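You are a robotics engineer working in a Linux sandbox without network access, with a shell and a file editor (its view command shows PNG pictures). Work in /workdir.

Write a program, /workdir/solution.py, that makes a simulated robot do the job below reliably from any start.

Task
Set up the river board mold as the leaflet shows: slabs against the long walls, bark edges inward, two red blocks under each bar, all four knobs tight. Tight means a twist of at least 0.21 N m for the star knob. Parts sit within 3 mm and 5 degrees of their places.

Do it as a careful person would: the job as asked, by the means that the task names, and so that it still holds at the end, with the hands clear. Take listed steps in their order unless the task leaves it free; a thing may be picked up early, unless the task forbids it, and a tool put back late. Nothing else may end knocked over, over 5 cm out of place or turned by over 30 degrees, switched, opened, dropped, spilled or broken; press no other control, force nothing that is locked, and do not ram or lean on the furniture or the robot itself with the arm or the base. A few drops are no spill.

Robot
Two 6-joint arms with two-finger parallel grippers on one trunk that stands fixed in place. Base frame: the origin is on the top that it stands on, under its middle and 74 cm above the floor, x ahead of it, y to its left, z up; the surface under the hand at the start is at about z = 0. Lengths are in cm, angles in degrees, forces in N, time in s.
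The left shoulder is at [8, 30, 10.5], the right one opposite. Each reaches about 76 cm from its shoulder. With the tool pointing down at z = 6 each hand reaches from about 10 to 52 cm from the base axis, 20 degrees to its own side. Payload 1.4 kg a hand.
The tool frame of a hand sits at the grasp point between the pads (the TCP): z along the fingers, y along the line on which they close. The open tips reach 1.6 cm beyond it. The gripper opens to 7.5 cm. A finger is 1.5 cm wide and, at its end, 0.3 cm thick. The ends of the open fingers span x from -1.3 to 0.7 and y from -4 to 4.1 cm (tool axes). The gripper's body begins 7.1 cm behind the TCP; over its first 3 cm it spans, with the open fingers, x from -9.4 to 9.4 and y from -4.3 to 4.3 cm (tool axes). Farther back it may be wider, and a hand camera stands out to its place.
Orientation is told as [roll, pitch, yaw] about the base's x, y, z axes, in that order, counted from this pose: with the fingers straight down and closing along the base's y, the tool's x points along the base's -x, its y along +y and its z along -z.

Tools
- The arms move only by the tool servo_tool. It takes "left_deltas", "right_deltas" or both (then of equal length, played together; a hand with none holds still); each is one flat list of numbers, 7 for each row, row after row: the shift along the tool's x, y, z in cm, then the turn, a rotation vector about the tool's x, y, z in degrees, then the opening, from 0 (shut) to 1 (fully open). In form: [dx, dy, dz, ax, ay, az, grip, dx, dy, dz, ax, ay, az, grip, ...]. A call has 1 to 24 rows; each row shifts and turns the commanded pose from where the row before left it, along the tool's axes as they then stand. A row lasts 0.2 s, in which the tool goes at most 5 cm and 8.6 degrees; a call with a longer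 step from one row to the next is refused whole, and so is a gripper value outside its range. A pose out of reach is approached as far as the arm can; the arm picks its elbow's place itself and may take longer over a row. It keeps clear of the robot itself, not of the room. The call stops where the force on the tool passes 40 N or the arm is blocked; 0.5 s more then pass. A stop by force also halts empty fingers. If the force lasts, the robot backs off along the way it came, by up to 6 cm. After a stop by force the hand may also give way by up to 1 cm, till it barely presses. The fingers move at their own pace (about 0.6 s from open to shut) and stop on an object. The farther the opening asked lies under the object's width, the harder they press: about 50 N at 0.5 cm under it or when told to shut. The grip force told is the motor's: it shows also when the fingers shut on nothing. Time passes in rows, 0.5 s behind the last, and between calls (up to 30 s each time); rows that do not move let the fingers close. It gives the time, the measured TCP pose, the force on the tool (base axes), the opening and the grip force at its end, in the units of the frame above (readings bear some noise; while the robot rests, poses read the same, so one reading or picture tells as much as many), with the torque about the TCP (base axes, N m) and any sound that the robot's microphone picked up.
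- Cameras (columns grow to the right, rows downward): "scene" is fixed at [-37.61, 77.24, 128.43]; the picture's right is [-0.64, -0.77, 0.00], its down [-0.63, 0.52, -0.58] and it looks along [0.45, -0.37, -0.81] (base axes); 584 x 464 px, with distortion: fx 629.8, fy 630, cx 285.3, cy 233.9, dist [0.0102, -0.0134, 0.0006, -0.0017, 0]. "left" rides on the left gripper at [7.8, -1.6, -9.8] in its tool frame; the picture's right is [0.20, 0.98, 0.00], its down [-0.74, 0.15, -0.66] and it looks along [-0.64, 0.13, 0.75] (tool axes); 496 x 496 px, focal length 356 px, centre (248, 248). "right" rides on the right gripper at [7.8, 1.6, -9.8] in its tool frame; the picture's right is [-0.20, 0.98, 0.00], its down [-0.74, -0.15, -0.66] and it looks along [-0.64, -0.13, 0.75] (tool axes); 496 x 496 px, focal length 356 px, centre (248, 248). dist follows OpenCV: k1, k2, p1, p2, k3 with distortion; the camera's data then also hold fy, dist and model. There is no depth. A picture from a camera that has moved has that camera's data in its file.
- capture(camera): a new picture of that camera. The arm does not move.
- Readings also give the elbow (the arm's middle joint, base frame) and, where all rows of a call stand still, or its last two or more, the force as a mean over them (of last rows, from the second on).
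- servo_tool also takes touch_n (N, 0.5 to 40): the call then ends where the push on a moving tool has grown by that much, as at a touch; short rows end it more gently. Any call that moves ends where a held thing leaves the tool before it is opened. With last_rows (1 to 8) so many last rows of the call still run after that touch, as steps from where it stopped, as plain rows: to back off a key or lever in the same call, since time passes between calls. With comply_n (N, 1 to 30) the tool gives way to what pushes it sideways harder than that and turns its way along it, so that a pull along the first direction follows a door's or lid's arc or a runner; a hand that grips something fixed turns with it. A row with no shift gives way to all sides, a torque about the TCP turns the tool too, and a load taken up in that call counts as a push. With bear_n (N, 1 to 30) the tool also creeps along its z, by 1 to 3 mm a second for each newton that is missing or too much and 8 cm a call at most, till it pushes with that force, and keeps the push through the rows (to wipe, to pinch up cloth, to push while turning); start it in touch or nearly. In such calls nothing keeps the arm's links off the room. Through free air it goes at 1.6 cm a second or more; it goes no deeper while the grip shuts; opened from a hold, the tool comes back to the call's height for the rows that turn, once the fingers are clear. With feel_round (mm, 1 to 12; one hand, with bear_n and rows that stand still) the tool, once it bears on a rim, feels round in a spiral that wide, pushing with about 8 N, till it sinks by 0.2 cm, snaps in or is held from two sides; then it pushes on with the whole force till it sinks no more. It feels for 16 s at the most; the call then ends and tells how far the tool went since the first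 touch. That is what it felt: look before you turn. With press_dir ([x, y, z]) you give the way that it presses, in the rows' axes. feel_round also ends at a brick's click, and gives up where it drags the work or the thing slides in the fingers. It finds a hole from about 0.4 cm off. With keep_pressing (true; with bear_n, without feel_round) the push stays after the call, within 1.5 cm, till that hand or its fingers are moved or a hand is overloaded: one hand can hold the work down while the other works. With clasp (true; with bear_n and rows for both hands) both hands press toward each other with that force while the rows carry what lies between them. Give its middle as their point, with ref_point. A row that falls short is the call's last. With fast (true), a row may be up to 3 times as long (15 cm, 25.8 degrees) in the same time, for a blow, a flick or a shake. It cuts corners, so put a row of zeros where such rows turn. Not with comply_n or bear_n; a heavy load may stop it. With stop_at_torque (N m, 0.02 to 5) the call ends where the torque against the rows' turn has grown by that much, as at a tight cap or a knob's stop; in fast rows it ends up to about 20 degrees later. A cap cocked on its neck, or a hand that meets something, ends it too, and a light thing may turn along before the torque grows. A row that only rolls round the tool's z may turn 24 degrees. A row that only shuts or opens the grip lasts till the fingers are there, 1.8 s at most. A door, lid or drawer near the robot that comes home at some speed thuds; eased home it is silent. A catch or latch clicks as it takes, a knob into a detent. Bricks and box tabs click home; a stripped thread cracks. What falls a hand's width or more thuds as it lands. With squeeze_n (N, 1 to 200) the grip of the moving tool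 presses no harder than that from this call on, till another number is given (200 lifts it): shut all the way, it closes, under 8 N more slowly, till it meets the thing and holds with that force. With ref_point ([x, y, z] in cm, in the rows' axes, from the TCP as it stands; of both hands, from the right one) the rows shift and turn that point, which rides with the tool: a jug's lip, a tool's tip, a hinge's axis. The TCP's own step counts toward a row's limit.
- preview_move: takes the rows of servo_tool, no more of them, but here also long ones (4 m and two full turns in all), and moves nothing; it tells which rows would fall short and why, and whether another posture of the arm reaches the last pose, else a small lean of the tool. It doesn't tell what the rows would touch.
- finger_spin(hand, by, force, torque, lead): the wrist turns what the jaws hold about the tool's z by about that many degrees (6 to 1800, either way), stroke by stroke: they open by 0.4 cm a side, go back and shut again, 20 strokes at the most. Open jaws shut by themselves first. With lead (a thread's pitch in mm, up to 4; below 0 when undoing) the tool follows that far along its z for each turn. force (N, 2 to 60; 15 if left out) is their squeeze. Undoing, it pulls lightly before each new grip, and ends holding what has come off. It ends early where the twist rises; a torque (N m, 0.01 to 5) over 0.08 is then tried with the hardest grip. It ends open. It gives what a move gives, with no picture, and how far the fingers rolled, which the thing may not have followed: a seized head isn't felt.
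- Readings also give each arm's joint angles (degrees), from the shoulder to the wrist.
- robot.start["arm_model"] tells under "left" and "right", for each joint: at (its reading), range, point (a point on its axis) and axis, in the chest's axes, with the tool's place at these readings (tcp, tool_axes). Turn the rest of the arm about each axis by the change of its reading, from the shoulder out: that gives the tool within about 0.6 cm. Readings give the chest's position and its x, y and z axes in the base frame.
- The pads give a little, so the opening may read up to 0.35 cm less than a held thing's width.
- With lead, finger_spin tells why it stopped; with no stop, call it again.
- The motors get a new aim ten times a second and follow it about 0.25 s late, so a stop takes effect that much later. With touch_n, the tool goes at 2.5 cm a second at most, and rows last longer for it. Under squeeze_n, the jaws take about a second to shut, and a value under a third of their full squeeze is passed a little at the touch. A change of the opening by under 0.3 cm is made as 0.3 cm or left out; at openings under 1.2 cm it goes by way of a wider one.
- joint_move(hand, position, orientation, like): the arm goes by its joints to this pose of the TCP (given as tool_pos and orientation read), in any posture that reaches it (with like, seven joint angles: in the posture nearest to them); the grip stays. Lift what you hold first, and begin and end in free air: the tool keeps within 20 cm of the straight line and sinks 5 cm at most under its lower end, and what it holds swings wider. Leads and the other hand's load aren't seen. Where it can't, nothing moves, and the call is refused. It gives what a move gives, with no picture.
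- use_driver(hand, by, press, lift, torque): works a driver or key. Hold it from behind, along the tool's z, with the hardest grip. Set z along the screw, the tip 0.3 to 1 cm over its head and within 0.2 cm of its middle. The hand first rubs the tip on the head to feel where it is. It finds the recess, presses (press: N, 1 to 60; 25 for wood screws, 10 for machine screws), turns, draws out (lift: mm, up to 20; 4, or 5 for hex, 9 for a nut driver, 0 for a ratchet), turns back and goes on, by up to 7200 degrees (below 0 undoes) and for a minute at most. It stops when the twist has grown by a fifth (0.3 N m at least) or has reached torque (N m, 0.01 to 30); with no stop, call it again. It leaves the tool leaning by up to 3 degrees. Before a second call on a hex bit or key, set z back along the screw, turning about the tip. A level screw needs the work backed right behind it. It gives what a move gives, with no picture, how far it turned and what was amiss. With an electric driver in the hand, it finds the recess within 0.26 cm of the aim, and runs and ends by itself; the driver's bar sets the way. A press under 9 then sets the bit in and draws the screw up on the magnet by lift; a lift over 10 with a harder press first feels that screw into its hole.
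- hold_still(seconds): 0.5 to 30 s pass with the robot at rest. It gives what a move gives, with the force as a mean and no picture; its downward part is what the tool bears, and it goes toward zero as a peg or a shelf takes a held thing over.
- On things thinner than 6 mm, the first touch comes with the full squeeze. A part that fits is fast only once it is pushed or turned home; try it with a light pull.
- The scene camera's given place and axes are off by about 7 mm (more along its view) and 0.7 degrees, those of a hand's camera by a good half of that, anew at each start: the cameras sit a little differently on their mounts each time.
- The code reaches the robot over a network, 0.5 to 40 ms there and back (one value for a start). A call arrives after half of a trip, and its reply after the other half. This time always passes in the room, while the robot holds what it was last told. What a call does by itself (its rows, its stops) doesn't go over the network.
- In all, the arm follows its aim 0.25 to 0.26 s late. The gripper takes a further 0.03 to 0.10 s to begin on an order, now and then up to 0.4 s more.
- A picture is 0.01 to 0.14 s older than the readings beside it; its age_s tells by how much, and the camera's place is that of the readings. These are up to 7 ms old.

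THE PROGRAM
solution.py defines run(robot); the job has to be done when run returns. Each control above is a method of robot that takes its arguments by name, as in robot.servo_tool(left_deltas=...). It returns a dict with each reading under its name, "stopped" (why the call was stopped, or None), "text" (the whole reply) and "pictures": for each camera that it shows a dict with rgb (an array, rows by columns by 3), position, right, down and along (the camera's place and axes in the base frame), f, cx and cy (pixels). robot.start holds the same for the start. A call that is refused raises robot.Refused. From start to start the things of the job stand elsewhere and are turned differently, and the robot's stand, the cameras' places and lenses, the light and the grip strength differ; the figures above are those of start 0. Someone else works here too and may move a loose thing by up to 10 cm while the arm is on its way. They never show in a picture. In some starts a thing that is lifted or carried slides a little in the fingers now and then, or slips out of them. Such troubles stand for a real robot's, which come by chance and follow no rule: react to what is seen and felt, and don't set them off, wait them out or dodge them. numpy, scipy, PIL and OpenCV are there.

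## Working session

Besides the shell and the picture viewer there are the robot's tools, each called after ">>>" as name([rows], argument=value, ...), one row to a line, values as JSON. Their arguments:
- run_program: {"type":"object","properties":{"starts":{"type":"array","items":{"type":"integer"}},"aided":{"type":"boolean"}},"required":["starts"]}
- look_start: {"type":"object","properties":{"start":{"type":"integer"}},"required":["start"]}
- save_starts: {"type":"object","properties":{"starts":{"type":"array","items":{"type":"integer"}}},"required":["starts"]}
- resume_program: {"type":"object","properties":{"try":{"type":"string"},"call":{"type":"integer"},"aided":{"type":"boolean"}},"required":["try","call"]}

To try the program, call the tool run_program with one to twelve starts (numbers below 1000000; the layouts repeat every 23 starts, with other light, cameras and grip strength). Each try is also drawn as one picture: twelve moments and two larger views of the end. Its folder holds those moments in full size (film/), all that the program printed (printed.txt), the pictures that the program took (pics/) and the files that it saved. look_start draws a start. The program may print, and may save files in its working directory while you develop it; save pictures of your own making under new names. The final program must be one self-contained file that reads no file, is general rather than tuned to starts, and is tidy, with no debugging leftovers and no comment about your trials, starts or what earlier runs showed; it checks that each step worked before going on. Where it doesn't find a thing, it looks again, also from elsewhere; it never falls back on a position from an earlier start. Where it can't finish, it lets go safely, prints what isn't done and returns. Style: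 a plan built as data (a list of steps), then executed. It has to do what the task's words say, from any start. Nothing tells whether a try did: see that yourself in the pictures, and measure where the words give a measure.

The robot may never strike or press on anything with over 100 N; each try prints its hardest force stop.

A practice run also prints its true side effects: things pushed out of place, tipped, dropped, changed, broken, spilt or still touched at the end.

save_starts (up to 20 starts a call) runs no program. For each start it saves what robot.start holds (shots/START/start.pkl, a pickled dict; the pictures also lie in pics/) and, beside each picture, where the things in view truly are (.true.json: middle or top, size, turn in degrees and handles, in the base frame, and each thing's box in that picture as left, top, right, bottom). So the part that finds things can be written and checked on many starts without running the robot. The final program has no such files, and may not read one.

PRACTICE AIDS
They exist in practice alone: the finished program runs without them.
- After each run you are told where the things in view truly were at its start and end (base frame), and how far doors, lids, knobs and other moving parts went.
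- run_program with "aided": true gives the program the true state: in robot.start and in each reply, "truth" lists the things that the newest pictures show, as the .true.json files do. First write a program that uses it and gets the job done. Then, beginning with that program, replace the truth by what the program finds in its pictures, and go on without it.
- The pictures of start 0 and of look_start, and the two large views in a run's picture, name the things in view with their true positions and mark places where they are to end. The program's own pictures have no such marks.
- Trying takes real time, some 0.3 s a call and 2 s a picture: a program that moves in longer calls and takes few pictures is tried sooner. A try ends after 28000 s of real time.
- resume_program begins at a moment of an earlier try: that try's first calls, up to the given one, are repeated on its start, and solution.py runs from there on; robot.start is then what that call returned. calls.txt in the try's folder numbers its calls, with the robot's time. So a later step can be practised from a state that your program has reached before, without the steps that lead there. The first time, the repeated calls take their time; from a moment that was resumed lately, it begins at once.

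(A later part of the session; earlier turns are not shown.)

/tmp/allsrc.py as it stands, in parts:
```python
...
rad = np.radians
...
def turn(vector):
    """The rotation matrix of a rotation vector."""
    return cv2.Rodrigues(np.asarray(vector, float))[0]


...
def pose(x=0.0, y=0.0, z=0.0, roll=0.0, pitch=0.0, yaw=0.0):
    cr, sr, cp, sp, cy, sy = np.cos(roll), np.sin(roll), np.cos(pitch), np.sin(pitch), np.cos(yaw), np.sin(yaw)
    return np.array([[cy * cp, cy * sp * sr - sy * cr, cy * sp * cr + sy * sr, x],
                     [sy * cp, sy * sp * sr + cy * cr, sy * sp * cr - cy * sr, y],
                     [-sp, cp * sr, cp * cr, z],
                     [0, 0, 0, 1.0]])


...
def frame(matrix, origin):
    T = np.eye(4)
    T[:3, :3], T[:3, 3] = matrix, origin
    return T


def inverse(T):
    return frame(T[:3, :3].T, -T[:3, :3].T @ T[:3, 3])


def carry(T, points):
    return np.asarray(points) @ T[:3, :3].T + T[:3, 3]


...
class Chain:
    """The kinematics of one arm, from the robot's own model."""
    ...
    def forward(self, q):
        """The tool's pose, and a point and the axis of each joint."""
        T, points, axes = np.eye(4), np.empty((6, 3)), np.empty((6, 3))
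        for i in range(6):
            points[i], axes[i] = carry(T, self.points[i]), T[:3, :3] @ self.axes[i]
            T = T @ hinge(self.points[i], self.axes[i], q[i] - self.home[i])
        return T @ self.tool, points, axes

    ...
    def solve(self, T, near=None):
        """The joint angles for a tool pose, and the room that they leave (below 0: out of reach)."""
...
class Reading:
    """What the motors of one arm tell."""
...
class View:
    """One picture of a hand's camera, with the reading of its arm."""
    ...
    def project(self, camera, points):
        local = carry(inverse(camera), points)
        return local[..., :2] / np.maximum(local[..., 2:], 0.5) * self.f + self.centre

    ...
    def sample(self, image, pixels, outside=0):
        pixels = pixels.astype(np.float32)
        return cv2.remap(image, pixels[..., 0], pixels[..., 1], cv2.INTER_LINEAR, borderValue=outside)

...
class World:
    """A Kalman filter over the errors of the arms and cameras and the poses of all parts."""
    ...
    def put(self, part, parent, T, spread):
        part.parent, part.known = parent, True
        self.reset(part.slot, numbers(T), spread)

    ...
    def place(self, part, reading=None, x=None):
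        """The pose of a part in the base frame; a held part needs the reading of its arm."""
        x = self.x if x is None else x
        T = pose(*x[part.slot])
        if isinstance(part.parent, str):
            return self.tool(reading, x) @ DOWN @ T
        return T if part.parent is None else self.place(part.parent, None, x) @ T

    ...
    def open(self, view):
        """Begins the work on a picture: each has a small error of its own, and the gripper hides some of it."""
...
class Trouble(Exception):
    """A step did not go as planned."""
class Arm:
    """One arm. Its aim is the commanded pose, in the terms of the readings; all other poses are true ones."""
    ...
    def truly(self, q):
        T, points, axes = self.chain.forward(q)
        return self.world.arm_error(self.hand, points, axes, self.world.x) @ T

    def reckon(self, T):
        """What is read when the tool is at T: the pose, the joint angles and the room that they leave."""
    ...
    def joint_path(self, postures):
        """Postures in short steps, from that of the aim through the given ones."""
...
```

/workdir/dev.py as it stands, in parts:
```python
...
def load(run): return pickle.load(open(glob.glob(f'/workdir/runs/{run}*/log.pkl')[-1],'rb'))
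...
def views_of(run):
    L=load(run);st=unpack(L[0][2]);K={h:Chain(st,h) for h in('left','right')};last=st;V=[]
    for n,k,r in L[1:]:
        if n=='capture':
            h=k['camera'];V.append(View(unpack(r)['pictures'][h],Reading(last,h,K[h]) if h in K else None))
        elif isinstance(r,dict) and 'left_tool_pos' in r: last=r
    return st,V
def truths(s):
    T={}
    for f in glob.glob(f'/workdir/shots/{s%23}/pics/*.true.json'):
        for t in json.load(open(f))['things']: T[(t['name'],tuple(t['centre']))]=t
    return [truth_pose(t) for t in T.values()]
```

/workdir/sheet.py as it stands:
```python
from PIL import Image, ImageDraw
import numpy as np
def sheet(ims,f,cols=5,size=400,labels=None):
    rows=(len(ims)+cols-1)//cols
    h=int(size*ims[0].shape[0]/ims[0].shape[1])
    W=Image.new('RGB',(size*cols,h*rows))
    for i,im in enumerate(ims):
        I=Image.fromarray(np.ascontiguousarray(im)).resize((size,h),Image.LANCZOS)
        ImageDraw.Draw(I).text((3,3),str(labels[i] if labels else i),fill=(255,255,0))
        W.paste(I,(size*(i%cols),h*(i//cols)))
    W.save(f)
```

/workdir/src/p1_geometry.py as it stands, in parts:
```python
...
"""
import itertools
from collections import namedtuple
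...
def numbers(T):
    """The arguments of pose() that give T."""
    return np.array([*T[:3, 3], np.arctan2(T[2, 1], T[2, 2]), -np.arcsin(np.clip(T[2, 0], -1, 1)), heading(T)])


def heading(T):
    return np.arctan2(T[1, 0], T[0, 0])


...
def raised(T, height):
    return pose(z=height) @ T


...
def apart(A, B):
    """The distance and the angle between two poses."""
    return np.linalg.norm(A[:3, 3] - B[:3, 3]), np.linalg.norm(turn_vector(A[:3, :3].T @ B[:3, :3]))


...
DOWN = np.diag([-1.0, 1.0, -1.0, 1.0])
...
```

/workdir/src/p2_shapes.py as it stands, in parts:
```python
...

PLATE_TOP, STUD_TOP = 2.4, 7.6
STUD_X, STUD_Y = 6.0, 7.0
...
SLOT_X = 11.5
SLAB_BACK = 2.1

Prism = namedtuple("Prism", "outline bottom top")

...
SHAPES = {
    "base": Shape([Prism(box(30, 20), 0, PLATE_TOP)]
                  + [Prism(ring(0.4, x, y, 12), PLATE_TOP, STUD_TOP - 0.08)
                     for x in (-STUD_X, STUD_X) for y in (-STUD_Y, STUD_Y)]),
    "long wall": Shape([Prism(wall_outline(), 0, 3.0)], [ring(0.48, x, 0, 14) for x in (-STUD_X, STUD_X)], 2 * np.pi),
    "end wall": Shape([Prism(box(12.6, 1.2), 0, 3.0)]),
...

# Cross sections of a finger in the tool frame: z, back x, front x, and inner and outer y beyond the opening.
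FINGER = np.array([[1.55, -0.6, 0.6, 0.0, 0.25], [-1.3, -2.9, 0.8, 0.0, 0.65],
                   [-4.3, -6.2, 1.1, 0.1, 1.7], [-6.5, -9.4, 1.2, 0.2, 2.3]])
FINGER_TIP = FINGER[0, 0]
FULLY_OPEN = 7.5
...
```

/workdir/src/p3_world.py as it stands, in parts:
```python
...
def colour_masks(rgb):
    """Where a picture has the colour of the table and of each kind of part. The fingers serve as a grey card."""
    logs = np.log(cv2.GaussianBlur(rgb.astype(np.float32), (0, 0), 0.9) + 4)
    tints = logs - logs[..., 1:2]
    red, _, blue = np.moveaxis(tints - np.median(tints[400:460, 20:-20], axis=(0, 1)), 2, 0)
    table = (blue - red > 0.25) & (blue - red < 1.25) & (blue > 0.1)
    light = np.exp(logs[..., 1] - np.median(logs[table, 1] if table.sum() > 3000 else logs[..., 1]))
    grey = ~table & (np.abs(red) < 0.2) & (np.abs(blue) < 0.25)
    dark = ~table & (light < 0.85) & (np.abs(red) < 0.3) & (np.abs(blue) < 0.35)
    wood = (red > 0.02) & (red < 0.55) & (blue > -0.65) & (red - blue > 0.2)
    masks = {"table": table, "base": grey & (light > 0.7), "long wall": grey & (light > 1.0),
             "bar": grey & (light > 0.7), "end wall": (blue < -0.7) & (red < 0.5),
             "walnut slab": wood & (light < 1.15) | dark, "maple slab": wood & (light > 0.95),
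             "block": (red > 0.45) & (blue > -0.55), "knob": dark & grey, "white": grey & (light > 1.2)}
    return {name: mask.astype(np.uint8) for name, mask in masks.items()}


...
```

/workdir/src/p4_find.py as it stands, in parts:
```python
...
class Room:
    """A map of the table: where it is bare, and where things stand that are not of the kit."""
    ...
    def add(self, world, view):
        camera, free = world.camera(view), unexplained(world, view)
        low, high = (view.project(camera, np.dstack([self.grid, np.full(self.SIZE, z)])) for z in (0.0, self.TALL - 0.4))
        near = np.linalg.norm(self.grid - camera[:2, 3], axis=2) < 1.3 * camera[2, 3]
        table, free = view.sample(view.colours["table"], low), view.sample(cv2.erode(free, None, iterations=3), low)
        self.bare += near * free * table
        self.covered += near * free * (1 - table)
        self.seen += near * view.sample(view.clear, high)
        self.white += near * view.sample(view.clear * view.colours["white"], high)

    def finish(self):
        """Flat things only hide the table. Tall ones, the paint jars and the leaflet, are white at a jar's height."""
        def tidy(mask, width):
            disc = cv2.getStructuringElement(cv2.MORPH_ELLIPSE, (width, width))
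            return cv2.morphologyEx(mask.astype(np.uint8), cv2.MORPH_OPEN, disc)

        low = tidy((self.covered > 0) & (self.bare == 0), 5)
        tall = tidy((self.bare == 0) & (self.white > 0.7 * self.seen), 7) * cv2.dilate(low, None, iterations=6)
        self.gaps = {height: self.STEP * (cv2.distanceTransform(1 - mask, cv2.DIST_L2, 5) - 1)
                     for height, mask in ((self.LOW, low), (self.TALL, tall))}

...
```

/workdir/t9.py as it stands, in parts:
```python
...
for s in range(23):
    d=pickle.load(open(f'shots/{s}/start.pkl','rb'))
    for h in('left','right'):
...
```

```bash
cd /workdir && cat > t14.py <<'E'
from dev import *
d=pickle.load(open('shots/0/start.pkl','rb'));W=World(['base'])
P={'A':[-10,88,81,68,104],'B':[-10,88,81,112,-104],'C':[10,66,78,64,104],'D':[10,66,78,118,-104]}
rng=np.random.default_rng(0)
parts=[(k,pose(*rng.uniform(-3,3,2))@T if j else T) for s in range(23) for k,T in truths(s) for j in range(2)]
cand=[];vis=[]
for h in('left','right'):
    K=Chain(d,h);v=View(d['pictures'][h],Reading(d,h,K));W.open(v);M=inverse(v.reading.tool)@v.told
    for n,p in P.items():
        for q1 in range(-90,65 if h=='right' else 35,5):
            if h=='right' and q1<-30: continue
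            C=K.forward(rad([q1]+p))[0]@M;o=[]
            for k,T in parts:
                S=SHAPES[k];g=np.array([(x,y,S.height) for x in np.linspace(S.low[0]-1.5,S.high[0]+1.5,9) for y in(S.low[1]-1.5,S.high[1]+1.5)])
                f=v.sample(v.clear,v.project(C,carry(T,g))[None]).mean();ang=np.linalg.norm(T[:2,3]-C[:2,3])/C[2,3]
                o.append(f>(.6 if k=='base' else .87) and ang<.8)
            cand.append((h,n,q1));vis.append(o)
vis=np.array(vis,float)
def merit(c): return np.sum(np.where(c>0,1,0)+.25*(c>1)+.05*(c>2))
for N in(12,14,16):
  ch=[]
  for i in range(N): ch.append(max(range(len(cand)),key=lambda j:merit(vis[ch+[j]].sum(0))))
  for it in range(3):
    for i in range(N): ch[i]=max(range(len(cand)),key=lambda j:merit(vis[ch[:i]+ch[i+1:]+[j]].sum(0)))
  c=vis[ch].sum(0);print(sorted(cand[j] for j in ch),np.bincount(c.astype(int)),[(parts[i][0],*parts[i][1][:2,3].round().tolist()) for i in np.where(c==0)[0]][:8])
E
python3 t14.py
```

```text
Traceback (most recent call last):
  File "/workdir/t14.py", line 14, in <module>
    S=SHAPES[k];g=np.array([(x,y,S.height) for x in np.linspace(S.low[0]-1.5,S.high[0]+1.5,9) for y in(S.low[1]-1.5,S.high[1]+1.5)])
      ~~~~~~^^^
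KeyError: None
```

View /workdir/view/a.png

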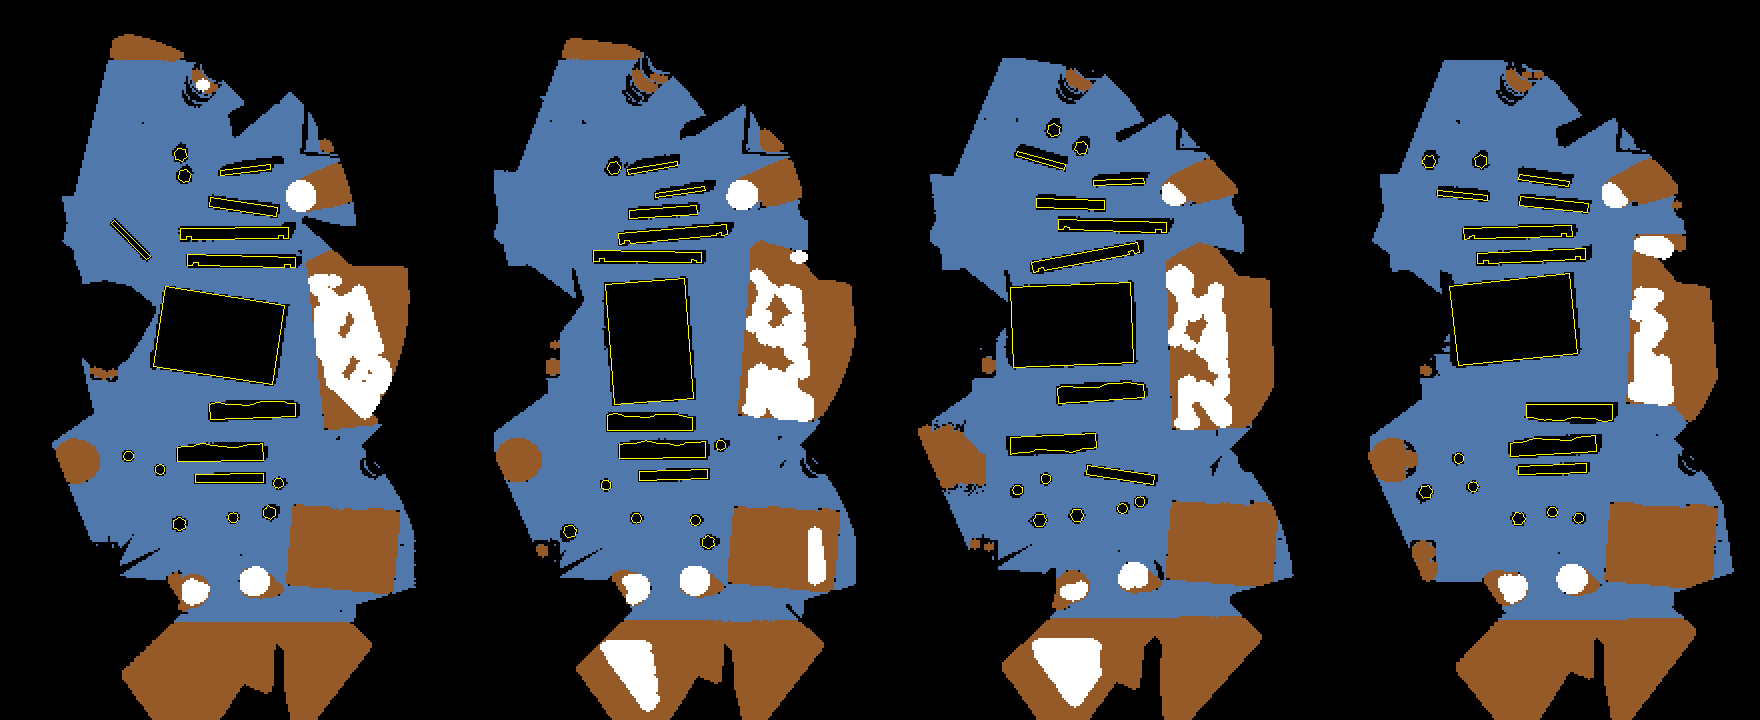

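```bash
cd /workdir && python3 - <<'E'
import json,glob,collections
c=collections.Counter()
for f in glob.glob('shots/*/pics/*.true.json'):
    for t in json.load(open(f))['things']: c[t['name']]+=1
print(c)
E
sed -i 's/return \[truth_pose(t) for t in T.values()\]/return [a for a in map(truth_pose,T.values()) if a[0]]/' dev.py; python3 t14.py
python3 - <<'E'
import sys;sys.path.insert(0,'/workdir')
from dev import *
for r in('011_start1','011_start2'):
    st,V=views_of(r)
    for v in (V[5],V[13]):
        logs=np.log(cv2.GaussianBlur(v.rgb.astype('f4'),(0,0),.9)+4);t=logs-logs[...,1:2];t-=np.median(t[400:460,20:-20],axis=(0,1));d=t[...,2]-t[...,0]
        m=(d>.25)&(t[...,2]>.1)
        print(np.histogram(t[...,2][m],np.arange(.1,1.3,.1))[0],np.histogram(d[m],np.arange(.2,2,.15))[0])
E
```

```text
Counter({'red block': 270, 'star knob': 213, 'long white wall': 138, 'yellow end wall': 138, 'clamp bar': 135, 'mold base': 69, 'dark walnut slab': 69, 'pale maple slab': 69, 'green paint jar': 3})
[('left', 'A', -55), ('left', 'A', -35), ('left', 'A', 5), ('left', 'B', -55), ('left', 'B', 0), ('left', 'C', -80), ('left', 'C', -65), ('left', 'C', 30), ('right', 'A', -10), ('right', 'A', 20), ('right', 'A', 30), ('right', 'A', 45)] [ 29 115 296 180  61  53] [('long wall', 39.0, 59.0), ('knob', 9.0, -17.0), ('knob', 20.0, -16.0), ('knob', 22.0, -24.0), ('long wall', 22.0, 50.0), ('knob', 4.0, -8.0), ('long wall', 18.0, 50.0), ('long wall', 28.0, 41.0)]
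[('left', 'A', -65), ('left', 'A', -55), ('left', 'A', -35), ('left', 'A', 5), ('left', 'B', -55), ('left', 'B', 0), ('left', 'C', -80), ('left', 'C', -65), ('left', 'C', 30), ('right', 'A', -10), ('right', 'A', 20), ('right', 'A', 30), ('right', 'A', 40), ('right', 'A', 45)] [ 28  81 195 246  74  57  53] [('long wall', 39.0, 59.0), ('knob', 9.0, -17.0), ('knob', 20.0, -16.0), ('knob', 22.0, -24.0), ('long wall', 22.0, 50.0), ('knob', 4.0, -8.0), ('long wall', 18.0, 50.0), ('long wall', 28.0, 41.0)]
[('left', 'A', -55), ('left', 'A', -50), ('left', 'A', -35), ('left', 'A', 5), ('left', 'B', -55), ('left', 'B', 0), ('left', 'C', -80), ('left', 'C', -65), ('left', 'D', -40), ('right', 'A', -10), ('right', 'A', 0), ('right', 'A', 15), ('right', 'A', 20), ('right', 'A', 30), ('right', 'A', 35), ('right', 'A', 45)] [ 24  60 163 249 120  40  24  54] [('knob', 9.0, -17.0), ('knob', 22.0, -24.0), ('long wall', 22.0, 50.0), ('knob', 4.0, -8.0), ('long wall', 18.0, 50.0), ('long wall', 28.0, 41.0), ('long wall', 28.0, 41.0), ('long wall', 25.0, 47.0)]
[  2098 128558  10178    596    372    537    501    410    923    294    357] [  1773   4208 127461   9179    529    250    178    230    314    474    242]
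[ 3075 73240 16056   239   168   204   228   305   408    30     0] [ 2031  4063 60954 25368   355   285   245   194   217   209    32]
[  2026 130722  13149    493    455    498    602    337    769    250    182] [  1625   3268 132398   9839    407    405    220    197    302    444    371]
[15665 89209   303   197   179   232   254   405   210     0     0] [ 2210 31776 70987   402   259   225   201   207   216   137    34]
```

```bash
cd /workdir && sed -i "s/'D':\[10,66,78,118,-104\]}/'D':[10,66,78,118,-104],'E':[-28,102,82,68,104],'F':[-28,102,82,112,-104]}/; s/else .87/else .8/; s/for N in(12,14,16)/for N in(13,15)/" t14.py && python3 t14.py
```

```text
[('left', 'A', 5), ('left', 'B', -55), ('left', 'C', -70), ('left', 'D', -45), ('left', 'E', -45), ('left', 'F', -65), ('left', 'F', -20), ('left', 'F', 0), ('right', 'A', 20), ('right', 'A', 40), ('right', 'B', 45), ('right', 'E', 15), ('right', 'E', 45)] [  6  44 226 269 131  53   5] [('block', 14.0, -24.0), ('block', 15.0, -21.0), ('end wall', 6.0, 48.0), ('end wall', 5.0, 48.0), ('knob', 16.0, -20.0), ('knob', 14.0, -21.0)]
[('left', 'A', 5), ('left', 'B', -55), ('left', 'C', -70), ('left', 'D', -60), ('left', 'D', -40), ('left', 'E', -90), ('left', 'E', -45), ('left', 'F', -20), ('left', 'F', 0), ('right', 'A', 20), ('right', 'A', 40), ('right', 'B', 45), ('right', 'E', -15), ('right', 'E', 15), ('right', 'E', 45)] [  1  37 170 260 145  99  22] [('block', 14.0, -24.0)]
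```

```bash
cd /workdir && sed -i 's/table = (blue - red > 0.25) & (blue - red < 1.25) & (blue > 0.1)/table = (blue - red > 0.25) \& (blue - red < 1.0) \& (blue > 0.1) \& (blue < 0.5)/' src/p3_world.py && cat > t15.py <<'E'
from dev import *
def slack(run,h='left',show=None):
    L=load(run);st=L[0][2];K=Chain(st,h);r=Reading(st,h,K);aim=r.tool;qa=K.solve(aim,r.q)[0];qm=qa;o=[]
    for n,k,rep in L[1:]:
        if n=='servo_tool' and h+'_deltas' in k:
            for row in np.reshape(k[h+'_deltas'],(-1,7)): aim=aim@frame(turn(rad(row[3:6])),row[:3])
            r=Reading(rep,h,K);q=K.solve(aim,r.q)[0];m=K.solve(r.tool,r.q)[0];o.append(np.degrees(np.r_[q-qa,q-m,m-r.q]));qa=q
    return np.array(o)
if __name__=='__main__':
  for s in(0,1): print(slack(f'011_start{s}')[1:,:12])
E
python3 t15.py; cat m2.py | head -40; cat runs/007_start0/printed.txt | head -50
```

```text
[[  -0.      0.     -0.      0.     -0.     -0.     -0.43   -0.58    0.75   -0.36   -0.73    0.05]
 [  25.     -0.      0.      0.     -0.     -0.      0.37   -0.39    0.17   -0.12    0.29    0.19]
 [ -50.     -0.      0.     -0.      0.      0.      0.17    0.29   -0.46   -0.06   -0.08    0.07]
 [ -25.      0.     -0.      0.     -0.     -0.      0.2     0.16   -0.27   -0.31   -0.25    0.51]
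 [ -25.     -0.      0.     -0.      0.     -0.     -0.34    0.05    0.23   -0.39   -0.2     0.41]
 [   7.5     0.     -0.      0.     33.   -155.99    0.24   -0.36    0.4    -0.48    0.16   -0.4 ]
 [   2.5    -0.      0.      0.     11.    -52.     -0.18   -0.33    0.14   -0.23    0.17   -0.74]
 [  74.99   -0.      0.     -0.01   -0.01   -0.01    0.41   -0.6     0.82   -0.24    0.6     0.15]
 [ -40.     -0.      0.      0.      0.      0.     -0.09    0.53   -0.14   -0.27   -0.21    0.26]]
[[  -0.      0.     -0.      0.     -0.     -0.      0.16   -0.55    0.44   -0.17   -0.2     1.05]
 [  25.     -0.      0.     -0.      0.      0.01    0.13   -0.12    0.13    0.03    0.12    0.13]
 [ -50.     -0.      0.     -0.      0.      0.     -0.34    0.16   -0.43    0.53   -0.25   -0.3 ]
 [ -25.      0.      0.     -0.     -0.     -0.     -0.15    0.43   -0.54    0.45   -0.25   -0.25]
 [ -25.      0.     -0.      0.      0.     -0.     -0.32    0.14   -0.37    0.24   -0.16   -0.1 ]
 [   7.27    0.     -0.      0.     32.   -151.27    0.47   -0.18   -0.07    0.08    0.51   -0.36]
 [   2.73    0.01   -0.01    0.01   12.    -56.72    0.25   -0.44    0.31   -0.34    0.58   -0.76]
 [  74.99   -0.01    0.01   -0.01   -0.     -0.01    0.61   -0.07    0.02    0.13    0.62    0.19]
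 [ -40.      0.     -0.      0.      0.      0.     -0.25   -0.01    0.22   -0.5    -0.03   -0.04]]
import pickle,numpy as np
from kin import *
L=pickle.load(open('runs/009_start0/log.pkl','rb'))['log']
for l in L[:2]:
    h=l['hand'];p=l['pic'];R=rpy(l['r'][h+'_orientation']);t=np.array(l['r'][h+'_tool_pos'])
    print(h,(p['position']-t)@R,np.array([p['right'],p['down'],p['along']])@R)
l=L[0];p=l['pic'];R=rpy(l['r']['left_orientation']);t=np.array(l['r']['left_tool_pos'])
C=(p['position']-t)@R;A=np.array([p['right'],p['down'],p['along']])@R
def tri(side,obs):
    M=0;b=0
    for w,u,v in obs:
        d=np.array([(u/1.25-248)/356.5,(v/1.25-248)/356.5,1])@A;d/=np.linalg.norm(d)
        m=np.eye(3)-np.outer(d,d);M=M+m;b=b+m@(C-[0,side*w/2,0])
    return np.linalg.solve(M,b).round(2)
print('A tip',tri(-1,[(7.5,189,231),(3.75,249,241),(0,311,253)]))
print('A knee',tri(-1,[(7.5,148,281),(3.75,216,294),(0,291,313)]))
print('A base fi',tri(-1,[(7.5,77,459),(3.75,185,470),(0,301,485)]))
print('A base fo',tri(-1,[(3.75,71,458),(0,189,472)]))
print('B tip',tri(1,[(7.5,431,272),(3.75,376,263),(0,316,253)]))
print('B back knee',tri(1,[(7.5,417,298),(3.75,364,290)]))
print('B back base',tri(1,[(7.5,404,503),(3.75,349,497)]))
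print('B outer knee',tri(1,[(7.5,473,328),(3.75,411,318),(0,337,309)]))
print('B outer base',tri(1,[(7.5,587,457),(3.75,498,444),(0,414,432)]))
print('B carriage',tri(1,[(7.5,330,502),(3.75,230,491),(0,112,479)]))
Traceback (most recent call last):
  File "solution.py", line 2, in <module>
    from kin import *
ModuleNotFoundError: No module named 'kin'
```

```bash
cd /workdir && python3 - <<'E'
s=open('src/p2_shapes.py').read()
s=s.replace('''# Cross sections of a finger''','''# How a part is held: its width there, the fingertips' height over its bottom, and the point between them.
# Its entry is the height over its seat from which it goes down a stud or between the walls.
Handling = namedtuple("Handling", "width tip middle entry")
HANDLING = {
    "long wall": Handling(2.6, 0.8, (0, 0), STUD_TOP - PLATE_TOP),
    "end wall": Handling(1.2, 0.8, (0, 0), WALL_TOP - PLATE_TOP),
    "walnut slab": Handling(3.33, 0.4, (1.3, 0.43), WALL_TOP - PLATE_TOP),
    "maple slab": Handling(3.67, 0.4, (0.35, 0.27), WALL_TOP - PLATE_TOP),
    "block": Handling(2.4, 0.3, (0, 0), 0.0),
    "bar": Handling(2.2, 0.27, (0, 0), STUD_TOP - WALL_TOP),
    "knob": Handling(3.0, 0.5, (0, 0), STUD_TOP - BAR_TOP),
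}

# Cross sections of a finger''')
s=s.replace('PLATE_TOP, STUD_TOP = 2.4, 7.6','PLATE_TOP, SLAB_TOP, WALL_TOP, BAR_TOP, STUD_TOP = 2.4, 4.2, 5.4, 6.4, 7.6')
s=s.replace('SLAB_BACK = 2.1\n','SLAB_BACK = 2.1\nBLOCK_Y = 3.9\n')
s=s.rstrip()+'''


@functools.lru_cache(maxsize=64)
def gripper_balls(hand, opening):
    """Balls that cover the fingers, their rail, the camera and the wrist: middles in the tool frame, and radii."""
    balls = [(x, y, -7.6, 0.9) for x in np.linspace(-8.8, 0.6, 8) for y in np.linspace(-4.5, 4.5, 7)]
    balls += [(-4.4, 0, z, 3.6) for z in (-11, -14, -17)]
    balls += [(x, -1.6 if hand == "left" else 1.6, z, radius) for x, z, radius in ((8.3, -10.3, 2.3), (4.5, -11.5, 1.6))]
    for z in np.linspace(FINGER_TIP, FINGER[-1, 0], 12):
        back, front, inner, outer = (np.interp(-z, -FINGER[:, 0], column) for column in FINGER.T[1:])
        balls += [(x, side * (opening / 2 + y), z, 0) for x in np.linspace(back, front, int((front - back) / 0.8) + 2)
                  for y in (inner, outer) for side in (-1, 1)]
    return np.array(balls)[:, :3], np.array(balls)[:, 3]


'''
open('src/p2_shapes.py','w').write(s)
s=open('src/p1_geometry.py').read()
s=s.replace('import itertools','import functools\nimport itertools')
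open('src/p1_geometry.py','w').write(s)
s=open('src/p4_find.py').read()
s=s.replace('''        self.seen += near * view.sample(view.clear, high)
        self.white += near * view.sample(view.clear * view.colours["white"], high)
''','''        self.seen += near * view.sample(free, high)
        self.white += near * view.sample(free * view.colours["white"], high)
''').replace('''        table, free = view.sample(view.colours["table"], low), view.sample(cv2.erode(free, None, iterations=3), low)
        self.bare += near * free * table
        self.covered += near * free * (1 - table)
''','''        table, shown = view.sample(view.colours["table"], low), view.sample(cv2.erode(free, None, iterations=3), low)
        self.bare += near * shown * table
        self.covered += near * shown * (1 - table)
''').replace('''tall = tidy((self.bare == 0) & (self.white > 0.7 * self.seen), 7) * cv2.dilate(low, None, iterations=6)''',
'''tall = tidy((self.covered >= self.bare) & (self.white > 0.7 * self.seen), 7) * cv2.dilate(low, None, iterations=9)''')
open('src/p4_find.py','w').write(s)
E
cat > src/p6_plan.py <<'E'
# ---------------------------------------------------------------- choosing grasps, stopovers and paths

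# The robot's own camera pole and the feet of its arms: x, y, radius, height.
POSTS = ((0, 0, 5.0, 80), (6, 30, 6.0, 15), (6, -30, 6.0, 15))
PITCHES = rad([0, -12, -22, -30, -36])
HOVER = 0.5

# One carry of a part: the arm, the tool's pose in the part's frame, the opening for taking it, and where it goes.
Leg = namedtuple("Leg", "arm grasp opening stopover")


def leaned(q, angle):
    """A posture with the whole arm tipped back at the shoulder, which lifts the hand and is always in reach."""
    return q - [0, angle, 0, 0, 0, 0]


def lifted(arm, q, height):
    return leaned(q, height / np.linalg.norm(arm.truly(q)[:2, 3] - arm.chain.foot))


def alike(part, T):
    """The poses that are as good as T, by the part's symmetry."""
    return [T @ pose(yaw=yaw) for yaw in np.arange(0, 2 * np.pi - 0.01, part.shape.period or np.pi / 6)]


def grasps(part, pitch):
    handling = HANDLING[part.kind]
    height = handling.tip + 0.55 * np.cos(pitch) + 0.6 * abs(np.sin(pitch))
    spins = np.arange(0, 2 * np.pi - 0.01, min(np.pi, part.shape.period or np.pi / 6))
    return [pose(*handling.middle, height, 0, pitch, spin) @ DOWN @ pose(z=0.55 - FINGER_TIP) for spin in spins]


class Planner:
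    """Judges poses and paths against the arms' reach and against all that stands on the table."""

    def __init__(self, world, room, arms):
        self.world, self.room, self.arms = world, room, arms

    def clearance(self, points, radii=0.0, skip=None):
        """The least gap between these balls and anything but the table and the part to be skipped."""
        z, cells = points[:, 2], self.room.cells(points)
        columns = [(gaps[cells], height) for height, gaps in self.room.gaps.items()]
        columns += [(np.hypot(points[:, 0] - x, points[:, 1] - y) - radius, height) for x, y, radius, height in POSTS]
        gaps = [np.maximum(beside, z - height) for beside, height in columns]
        for part in self.world.parts:
            if part.known and part is not skip and not isinstance(part.parent, str):
                local = carry(inverse(self.world.place(part)), points)
                if np.hypot(local[:, 0], local[:, 1]).min() < part.shape.high[0] + 9:
                    gaps += [np.maximum(low - local, local - high).max(axis=1) for low, high in part.shape.blocks]
        return np.min(np.array(gaps) - radii)

    def hand_clearance(self, arm, T, opening, skip=None):
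        points, radii = gripper_balls(arm.hand, round(opening, 1))
        return self.clearance(carry(T, points), radii, skip)

    def ease(self, arm, T, opening, part):
        """How freely the hand can be at T and lift from there: 2 at best, 0 if it cannot."""
        _, q, room = arm.reckon(T)
        if room < rad(2) or q[2] < rad(10):
            return 0
        gap = min(self.hand_clearance(arm, at, opening, part) for at in (T, arm.truly(lifted(arm, q, 3))))
        spare = arm.chain.limits[5, 1] - abs(q[5])
        return (gap > 0.2) * (min(gap / 1.5, 1) + min(room / rad(7), spare / rad(20), 1))

    def take_ease(self, arm, part, T):
        """The ease of taking a part with the tool at T, and the opening for it."""
        width = HANDLING[part.kind].width
        return max((self.ease(arm, T, opening, part) * worth, opening)
                   for opening, worth in ((min(width + 3.0, FULLY_OPEN), 1.0), (width + 1.6, 0.75)))

    def seat_ease(self, part, grasp, seat):
        """The ease of bringing a part so held down onto its seat, and the best of the like poses there."""
        handling, arm = HANDLING[part.kind], self.arms["left"]
        best = (0, seat)
        for goal in alike(part, seat):
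            T = self.world.place(self.world.base) @ goal @ grasp
            if arm.reckon(raised(T, handling.entry + HOVER + 0.2))[2] > rad(1.5):
                best = max(best, (self.ease(arm, T, handling.width + 0.6, part), goal), key=lambda option: option[0])
        return best

    def stopovers(self, part):
        """Free places on the table in easy reach of the left arm, the nearest first."""
        now, foot = self.world.place(part), self.arms["left"].chain.foot
        yaws = [0.0] if part.shape.round else heading(now) + np.arange(12) * np.pi / 6
        spots = [pose(*(foot + radius * np.array([np.cos(bearing), np.sin(bearing)])), yaw=yaw)
                 for radius in (25, 29, 33, 37, 41) for bearing in rad(np.arange(-84, 91, 6)) for yaw in yaws]
        spots.sort(key=lambda T: np.dot(apart(T, now), (1, 6)) + 0.6 * abs(np.linalg.norm(T[:2, 3] - foot) - 33))
        points = part.shape.points[part.shape.points[:, 2] == 0][::2]
        for T in spots:
            outline = carry(T, points)
            known = self.room.bare[self.room.cells(outline)] > 0
            if known.mean() > 0.8 and self.clearance(outline, skip=part) > (3.0 if part.shape.round else 2.0):
                yield T

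    def route(self, part, seats):
        """The next carry of a part: straight to one of these seats if it can be, else to a stopover."""
        left, now = self.arms["left"], self.world.place(part)
        takes, finals = [], []
        for pitch in PITCHES:
            for grasp in grasps(part, pitch):
                for arm in self.arms.values():
                    ease, opening = self.take_ease(arm, part, now @ grasp)
                    if ease:
                        takes.append((ease + 2 * pitch, pitch, Leg(arm, grasp, opening, None)))
            if pitch == 0 or (pitch > rad(-25) and part.kind != "knob"):
                finals += [(pitch, grasp, seat) for grasp in grasps(part, pitch) for seat in seats]
        takes.sort(key=lambda take: -take[0])

        @functools.lru_cache(maxsize=None)
        def final_ease(index):
            return self.seat_ease(part, *finals[index][1:])[0]

        for _, _, leg in takes:
            options = [(final_ease(i), i) for i, final in enumerate(finals) if leg.arm is left and final[1] is not None
                       and np.allclose(final[1], leg.grasp)]
            if options and max(options)[0]:
                return leg, finals[max(options)[1]][2]
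        for wanted in (1.6, 0.01):
            for spot in self.stopovers(part) if takes else ():
                if any(pitch == 0 and self.take_ease(left, part, spot @ grasp)[0] > wanted and final_ease(i)
                       for i, (pitch, grasp, _) in enumerate(finals)):
                    for _, _, leg in takes[:3]:
                        for goal in alike(part, spot):
                            if self.ease(leg.arm, goal @ leg.grasp, leg.opening, part) > wanted:
                                return leg._replace(stopover=goal), None
        raise Trouble(f"no way to carry the {part.kind} was found")

    def path(self, arm, goal):
        """The postures through which an arm gets to the goal posture with room round its hand and load."""
        points, radii = gripper_balls(arm.hand, round(arm.opening, 1))
        if arm.held:
            load = carry(DOWN @ pose(*self.world.x[arm.held.slot]), arm.held.shape.points[::3])
            points, radii = np.r_[points, load], np.r_[radii, np.zeros(len(load))]
        options, start = [], arm.joint_path([])[0]
        for lean in rad([0, 4, 8, 13, 19, 26, 34]):
            tops = [leaned(q, max(0, lean - (max(arm.truly(p)[2, 3] for p in (start, goal)) > 20) * 9)) for q in (start, goal)]
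            postures = [*tops, goal] if lean else [goal]
            clouds = [carry(arm.truly(q), points) for q in arm.joint_path(postures)]
            gaps = np.array([min(self.clearance(cloud, radii), np.min(cloud[:, 2] - radii) - 2.5) for cloud in clouds])
            ramps = [gaps[end] + 0.25 * np.array([np.abs(cloud - clouds[end]).max() for cloud in clouds]) for end in (0, -1)]
            shortfall = np.max(np.minimum(2.2, np.minimum(*ramps)) - gaps)
            if shortfall < 0.3:
                return postures
            options.append((shortfall, postures))
        return min(options, key=lambda option: option[0])[1]


E
cat > t16.py <<'E'
from dev import *
class Fake:
    def __init__(s,st): s.start=st
SE={"long wall":[pose(0,7,2.4),pose(0,-7,2.4,yaw=np.pi)],"end wall":[pose(x,0,2.4,yaw=np.pi/2) for x in(-11.5,11.5)],
"slab":[pose(0,2.45,2.4),pose(0,-2.45,2.4,yaw=np.pi)],"block":[pose(x,y,4.2) for x in(-6,6) for y in(-3.9,3.9)],
"bar":[pose(x,0,5.4,yaw=np.pi/2) for x in(-6,6)],"knob":[pose(x,y,6.4) for x in(-6,6) for y in(-7,7)]}
def sim(s):
    st=pickle.load(open(f'shots/{s}/start.pkl','rb'));T=sorted(truths(s),key=lambda t:t[0]!='base')
    W=World([k for k,_ in T])
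    for p,(k,P) in zip(W.parts,T): W.put(p,None,P,np.zeros(6))
    R=Room();R.bare[:]=(R.grid[...,0]<52)&(R.grid[...,1]<80)&(R.grid[...,1]>-25);R.covered[:]=(R.grid[...,0]>59)&(np.abs(R.grid[...,1]-31)<21);R.finish()
    A={h:Arm(Fake(st),h,W) for h in('left','right')};PL=Planner(W,R,A);o=[];t=time.time()
    for kind,seats in SE.items():
        seats=list(seats)
        for p in [p for p in W.parts if kind in p.kind]:
            w=kind[:3]+':'
            try:
              for k in range(3):
                leg,seat=PL.route(p,seats);pitch=np.degrees(np.arccos(-leg.grasp[2,2]))
                w+=leg.arm.hand[0].upper()+('%.0f'%pitch if pitch>1 else '')
                if seat is not None: break
                w+='(%.0f,%.0f)'%(apart(leg.stopover,W.place(p))[0],np.degrees(apart(leg.stopover,W.place(p))[1]));W.put(p,None,leg.stopover,np.zeros(6))
            except Trouble as e: w+='FAIL'+str(numbers(W.place(p))[[0,1,5]]);seat=seats[0]
            seats=[x for x in seats if x is not seat];W.put(p,W.base,seat@(pose(y=1.15) if kind=='slab' else np.eye(4)),np.zeros(6));o.append(w)
    print(s,'%.0fs'%(time.time()-t),*o,flush=True)
for s in sys.argv[1:]: sim(int(s))
E
export OMP_NUM_THREADS=1 OPENBLAS_NUM_THREADS=1; (timeout 500 python3 t16.py 0 2 4 6 8 10 > /tmp/a.txt 2>&1 &  timeout 500 python3 t16.py 1 3 5 7 9 11 > /tmp/b.txt 2>&1; wait); cat /tmp/a.txt /tmp/b.txt
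```

```text
0 6s lon:L lon:L(5,30)L end:L end:L30(16,0)L sla:L sla:L(3,30)L blo:L blo:L blo:L22 blo:L22 bar:L12 bar:L kno:L kno:L kno:L
2 18s lon:L lon:L(16,30)L end:L end:FAIL[40.6  68.5   0.03] sla:L sla:L blo:L blo:L blo:L22 blo:R(16,176)L bar:L bar:L12 kno:L22(14,78)L kno:L22(13,69)L kno:L
4 7s lon:L lon:L end:L end:L30(26,30)L sla:L sla:L12 blo:L blo:L blo:L blo:L22 bar:L bar:L12 kno:L22(14,43)L kno:L30(16,72)L kno:R(12,176)L
6 21s lon:L lon:L(2,30)L end:L end:FAIL[43.5 73.6  0.1] sla:L sla:L(6,60)L blo:L blo:L22 blo:L blo:R22(17,71)L bar:L bar:L kno:L kno:L kno:L
8 22s lon:L lon:FAIL[31.6  53.   -0.02] end:L end:L sla:L sla:L blo:L blo:L blo:L blo:FAIL[ 30.   -15.2    1.62] bar:L bar:L kno:L kno:L kno:L
10 7s lon:L lon:L(5,30)L end:L end:L22 sla:L sla:L(3,30)L blo:L blo:L blo:L12 blo:R(16,108)L bar:L bar:L12 kno:L kno:L kno:L
1 6s lon:L lon:L end:L12 end:L12 sla:L sla:L blo:L blo:L blo:L12 blo:R(19,48)L bar:L bar:L kno:L kno:L36(20,36)L kno:L
3 20s lon:L lon:L(10,30)L end:L end:FAIL[36.9  69.3  -0.16] sla:L sla:L blo:L blo:L blo:L22 blo:R(19,164)L bar:L kno:L kno:L kno:L kno:L
5 7s lon:L lon:L end:L end:FAIL[43.7  78.    1.75] sla:L sla:L blo:L blo:L blo:L22 blo:R(19,4)L bar:L bar:L12 kno:L22(13,78)L kno:L12(11,30)L kno:L
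7 6s lon:L lon:L(5,30)L end:L end:FAIL[42.9  73.7  -0.37] sla:L sla:L12 blo:L blo:L blo:L12 blo:L22 bar:L bar:L kno:L kno:L kno:L
9 18s lon:L lon:L(3,30)L end:L end:FAIL[41.   68.6   1.15] sla:L sla:L(4,30)L blo:L blo:L12 blo:L blo:R(21,62)L bar:L bar:L kno:L kno:L22(15,45)L kno:R(14,72)L
11 6s lon:L lon:L end:L end:FAIL[37.8  77.   -0.77] sla:L sla:L blo:L blo:L blo:R(22,76)L blo:L22 bar:L bar:L kno:L kno:L22(12,28)L kno:L
```

```bash
cd /workdir && cat > t17.py <<'E'
from dev import *
st=pickle.load(open(f'shots/8/start.pkl','rb'));K=Chain(st,'left')
B=[T for k,T in truths(8) if k=='base'][0];print(numbers(B))
np.set_printoptions(precision=1)
for name,S,z in(('wall',pose(0,-7,2.4),.8),('wallup',pose(0,-7,8.1),.8),('slab',pose(0,-2.8,2.4),.4),('block',pose(6,-3.9,4.2),.3),('block',pose(-6,-3.9,4.2),.3),('knob',pose(6,-7,6.4),.5),('knob',pose(-6,-7,6.4),.5)):
  for spin in((0,180) if name!='knob' else (0,60,120,180,240,300)):
    T=B@S@pose(0,0,z+1.55,yaw=rad(spin))@DOWN;q,room=K.solve(T);_,p,a=K.forward(q)
    if abs(q[5])<rad(125): print(name,spin,T[:3,3],np.degrees(q),round(np.degrees(room),1),'elbow',p[2],'wrist',p[3])
E
python3 t17.py; python3 -c "
from sheet import sheet;import cv2
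a=cv2.imread('/workdir/shots/8/pics/000_scene.png');cv2.imwrite('/workdir/view/a.png',cv2.resize(a,None,fx=1.6,fy=1.6,interpolation=cv2.INTER_CUBIC))"
```

```text
[24.2  26.9   0.    0.    0.   -1.52]
wall 0 [17.2 26.5  4.8] [ 34.5 -29.2 143.8  65.4  90.  -52.5] 22.6 elbow [-3.  36.2 33.5] wrist [17.4 22.1 28.8]
wall 180 [17.2 26.5  4.8] [ -4.8 -37.5 147.3  70.2  90.   88.2] 17.8 elbow [-8.  28.8 31.4] wrist [17.  30.9 28.8]
wallup 0 [17.2 26.5 10.4] [ 34.5 -30.3 131.3  79.   90.  -52.5] 9.0 elbow [-3.3 36.4 33.3] wrist [17.4 22.1 34.5]
wallup 180 [17.2 26.5 10.4] [ -4.8 -37.4 134.3  83.1  90.   88.2] 4.9 elbow [-8.  28.8 31.5] wrist [17.  30.9 34.5]
slab 0 [21.4 26.8  4.3] [ 26.  -19.6 139.4  60.2  90.  -61. ] 27.8 elbow [-0.2 33.  35.4] wrist [21.6 22.4 28.4]
slab 180 [21.4 26.8  4.3] [ -4.3 -25.3 142.8  62.5  90.   88.7] 25.5 elbow [-3.3 29.3 34.4] wrist [21.2 31.1 28.4]
block 0 [20.6 20.7  6.1] [ 42.7 -13.8 131.4  62.4  90.  -44.3] 25.6 elbow [ 2.8 32.9 36.1] wrist [20.8 16.3 30.1]
block 180 [20.6 20.7  6.1] [ 18.8 -26.3 139.3  66.9  90.  111.8] 6.2 elbow [-3.2 33.1 34.2] wrist [20.4 25.1 30.1]
block 0 [20.  32.7  6.1] [  6.8 -28.6 140.5  68.1  90.  -80.2] 19.9 elbow [-4.6 31.3 33.7] wrist [20.2 28.3 30.1]
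block 180 [20.  32.7  6.1] [-27.2 -25.5 139.   66.6  90.   65.8] 21.4 elbow [-2.3 25.7 34.3] wrist [19.8 37.1 30.1]
knob 0 [17.5 20.5  8.4] [ 49.7 -19.7 130.   69.7  90.  -37.3] 18.3 elbow [ 1.5 35.3 35.3] wrist [17.7 16.1 32.5]
knob 60 [17.5 20.5  8.4] [ 36.6 -17.2 128.3  68.9  90.    9.6] 19.1 elbow [ 1.3 33.4 35.7] wrist [21.4 18.5 32.5]
knob 120 [17.5 20.5  8.4] [ 24.9 -23.1 132.1  71.   90.   57.9] 17.0 elbow [-1.6 33.5 34.8] wrist [21.2 22.9 32.5]
knob 180 [17.5 20.5  8.4] [ 24.2 -34.2 137.6  76.6  90.  117.2] 0.8 elbow [-5.7 35.2 32.3] wrist [17.3 24.9 32.5]
knob 300 [17.5 20.5  8.4] [ 56.5 -29.5 135.5  74.   90.  -90.5] 14.0 elbow [-0.1 39.2 33.5] wrist [13.8 18.1 32.5]
knob 0 [16.9 32.5  8.4] [  9.5 -37.1 138.7  78.4  90.  -77.5] 9.6 elbow [-7.7 32.3 31.5] wrist [17.1 28.1 32.5]
knob 60 [16.9 32.5  8.4] [ -2.  -27.9 134.7  73.2  90.  -29. ] 14.8 elbow [-4.4 29.6 33.8] wrist [20.8 30.5 32.5]
knob 120 [16.9 32.5  8.4] [-18.6 -26.5 134.   72.5  90.   14.4] 15.5 elbow [-3.3 26.9 34.1] wrist [20.6 34.9 32.5]
knob 180 [16.9 32.5  8.4] [-32.9 -33.3 137.2  76.1  90.   60.1] 11.9 elbow [-4.5 23.2 32.5] wrist [16.7 36.9 32.5]
knob 240 [16.9 32.5  8.4] [-33.  -45.  141.2  83.8  90.  120. ] -2.0 elbow [-8.  20.9 29.1] wrist [13.  34.5 32.5]
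```

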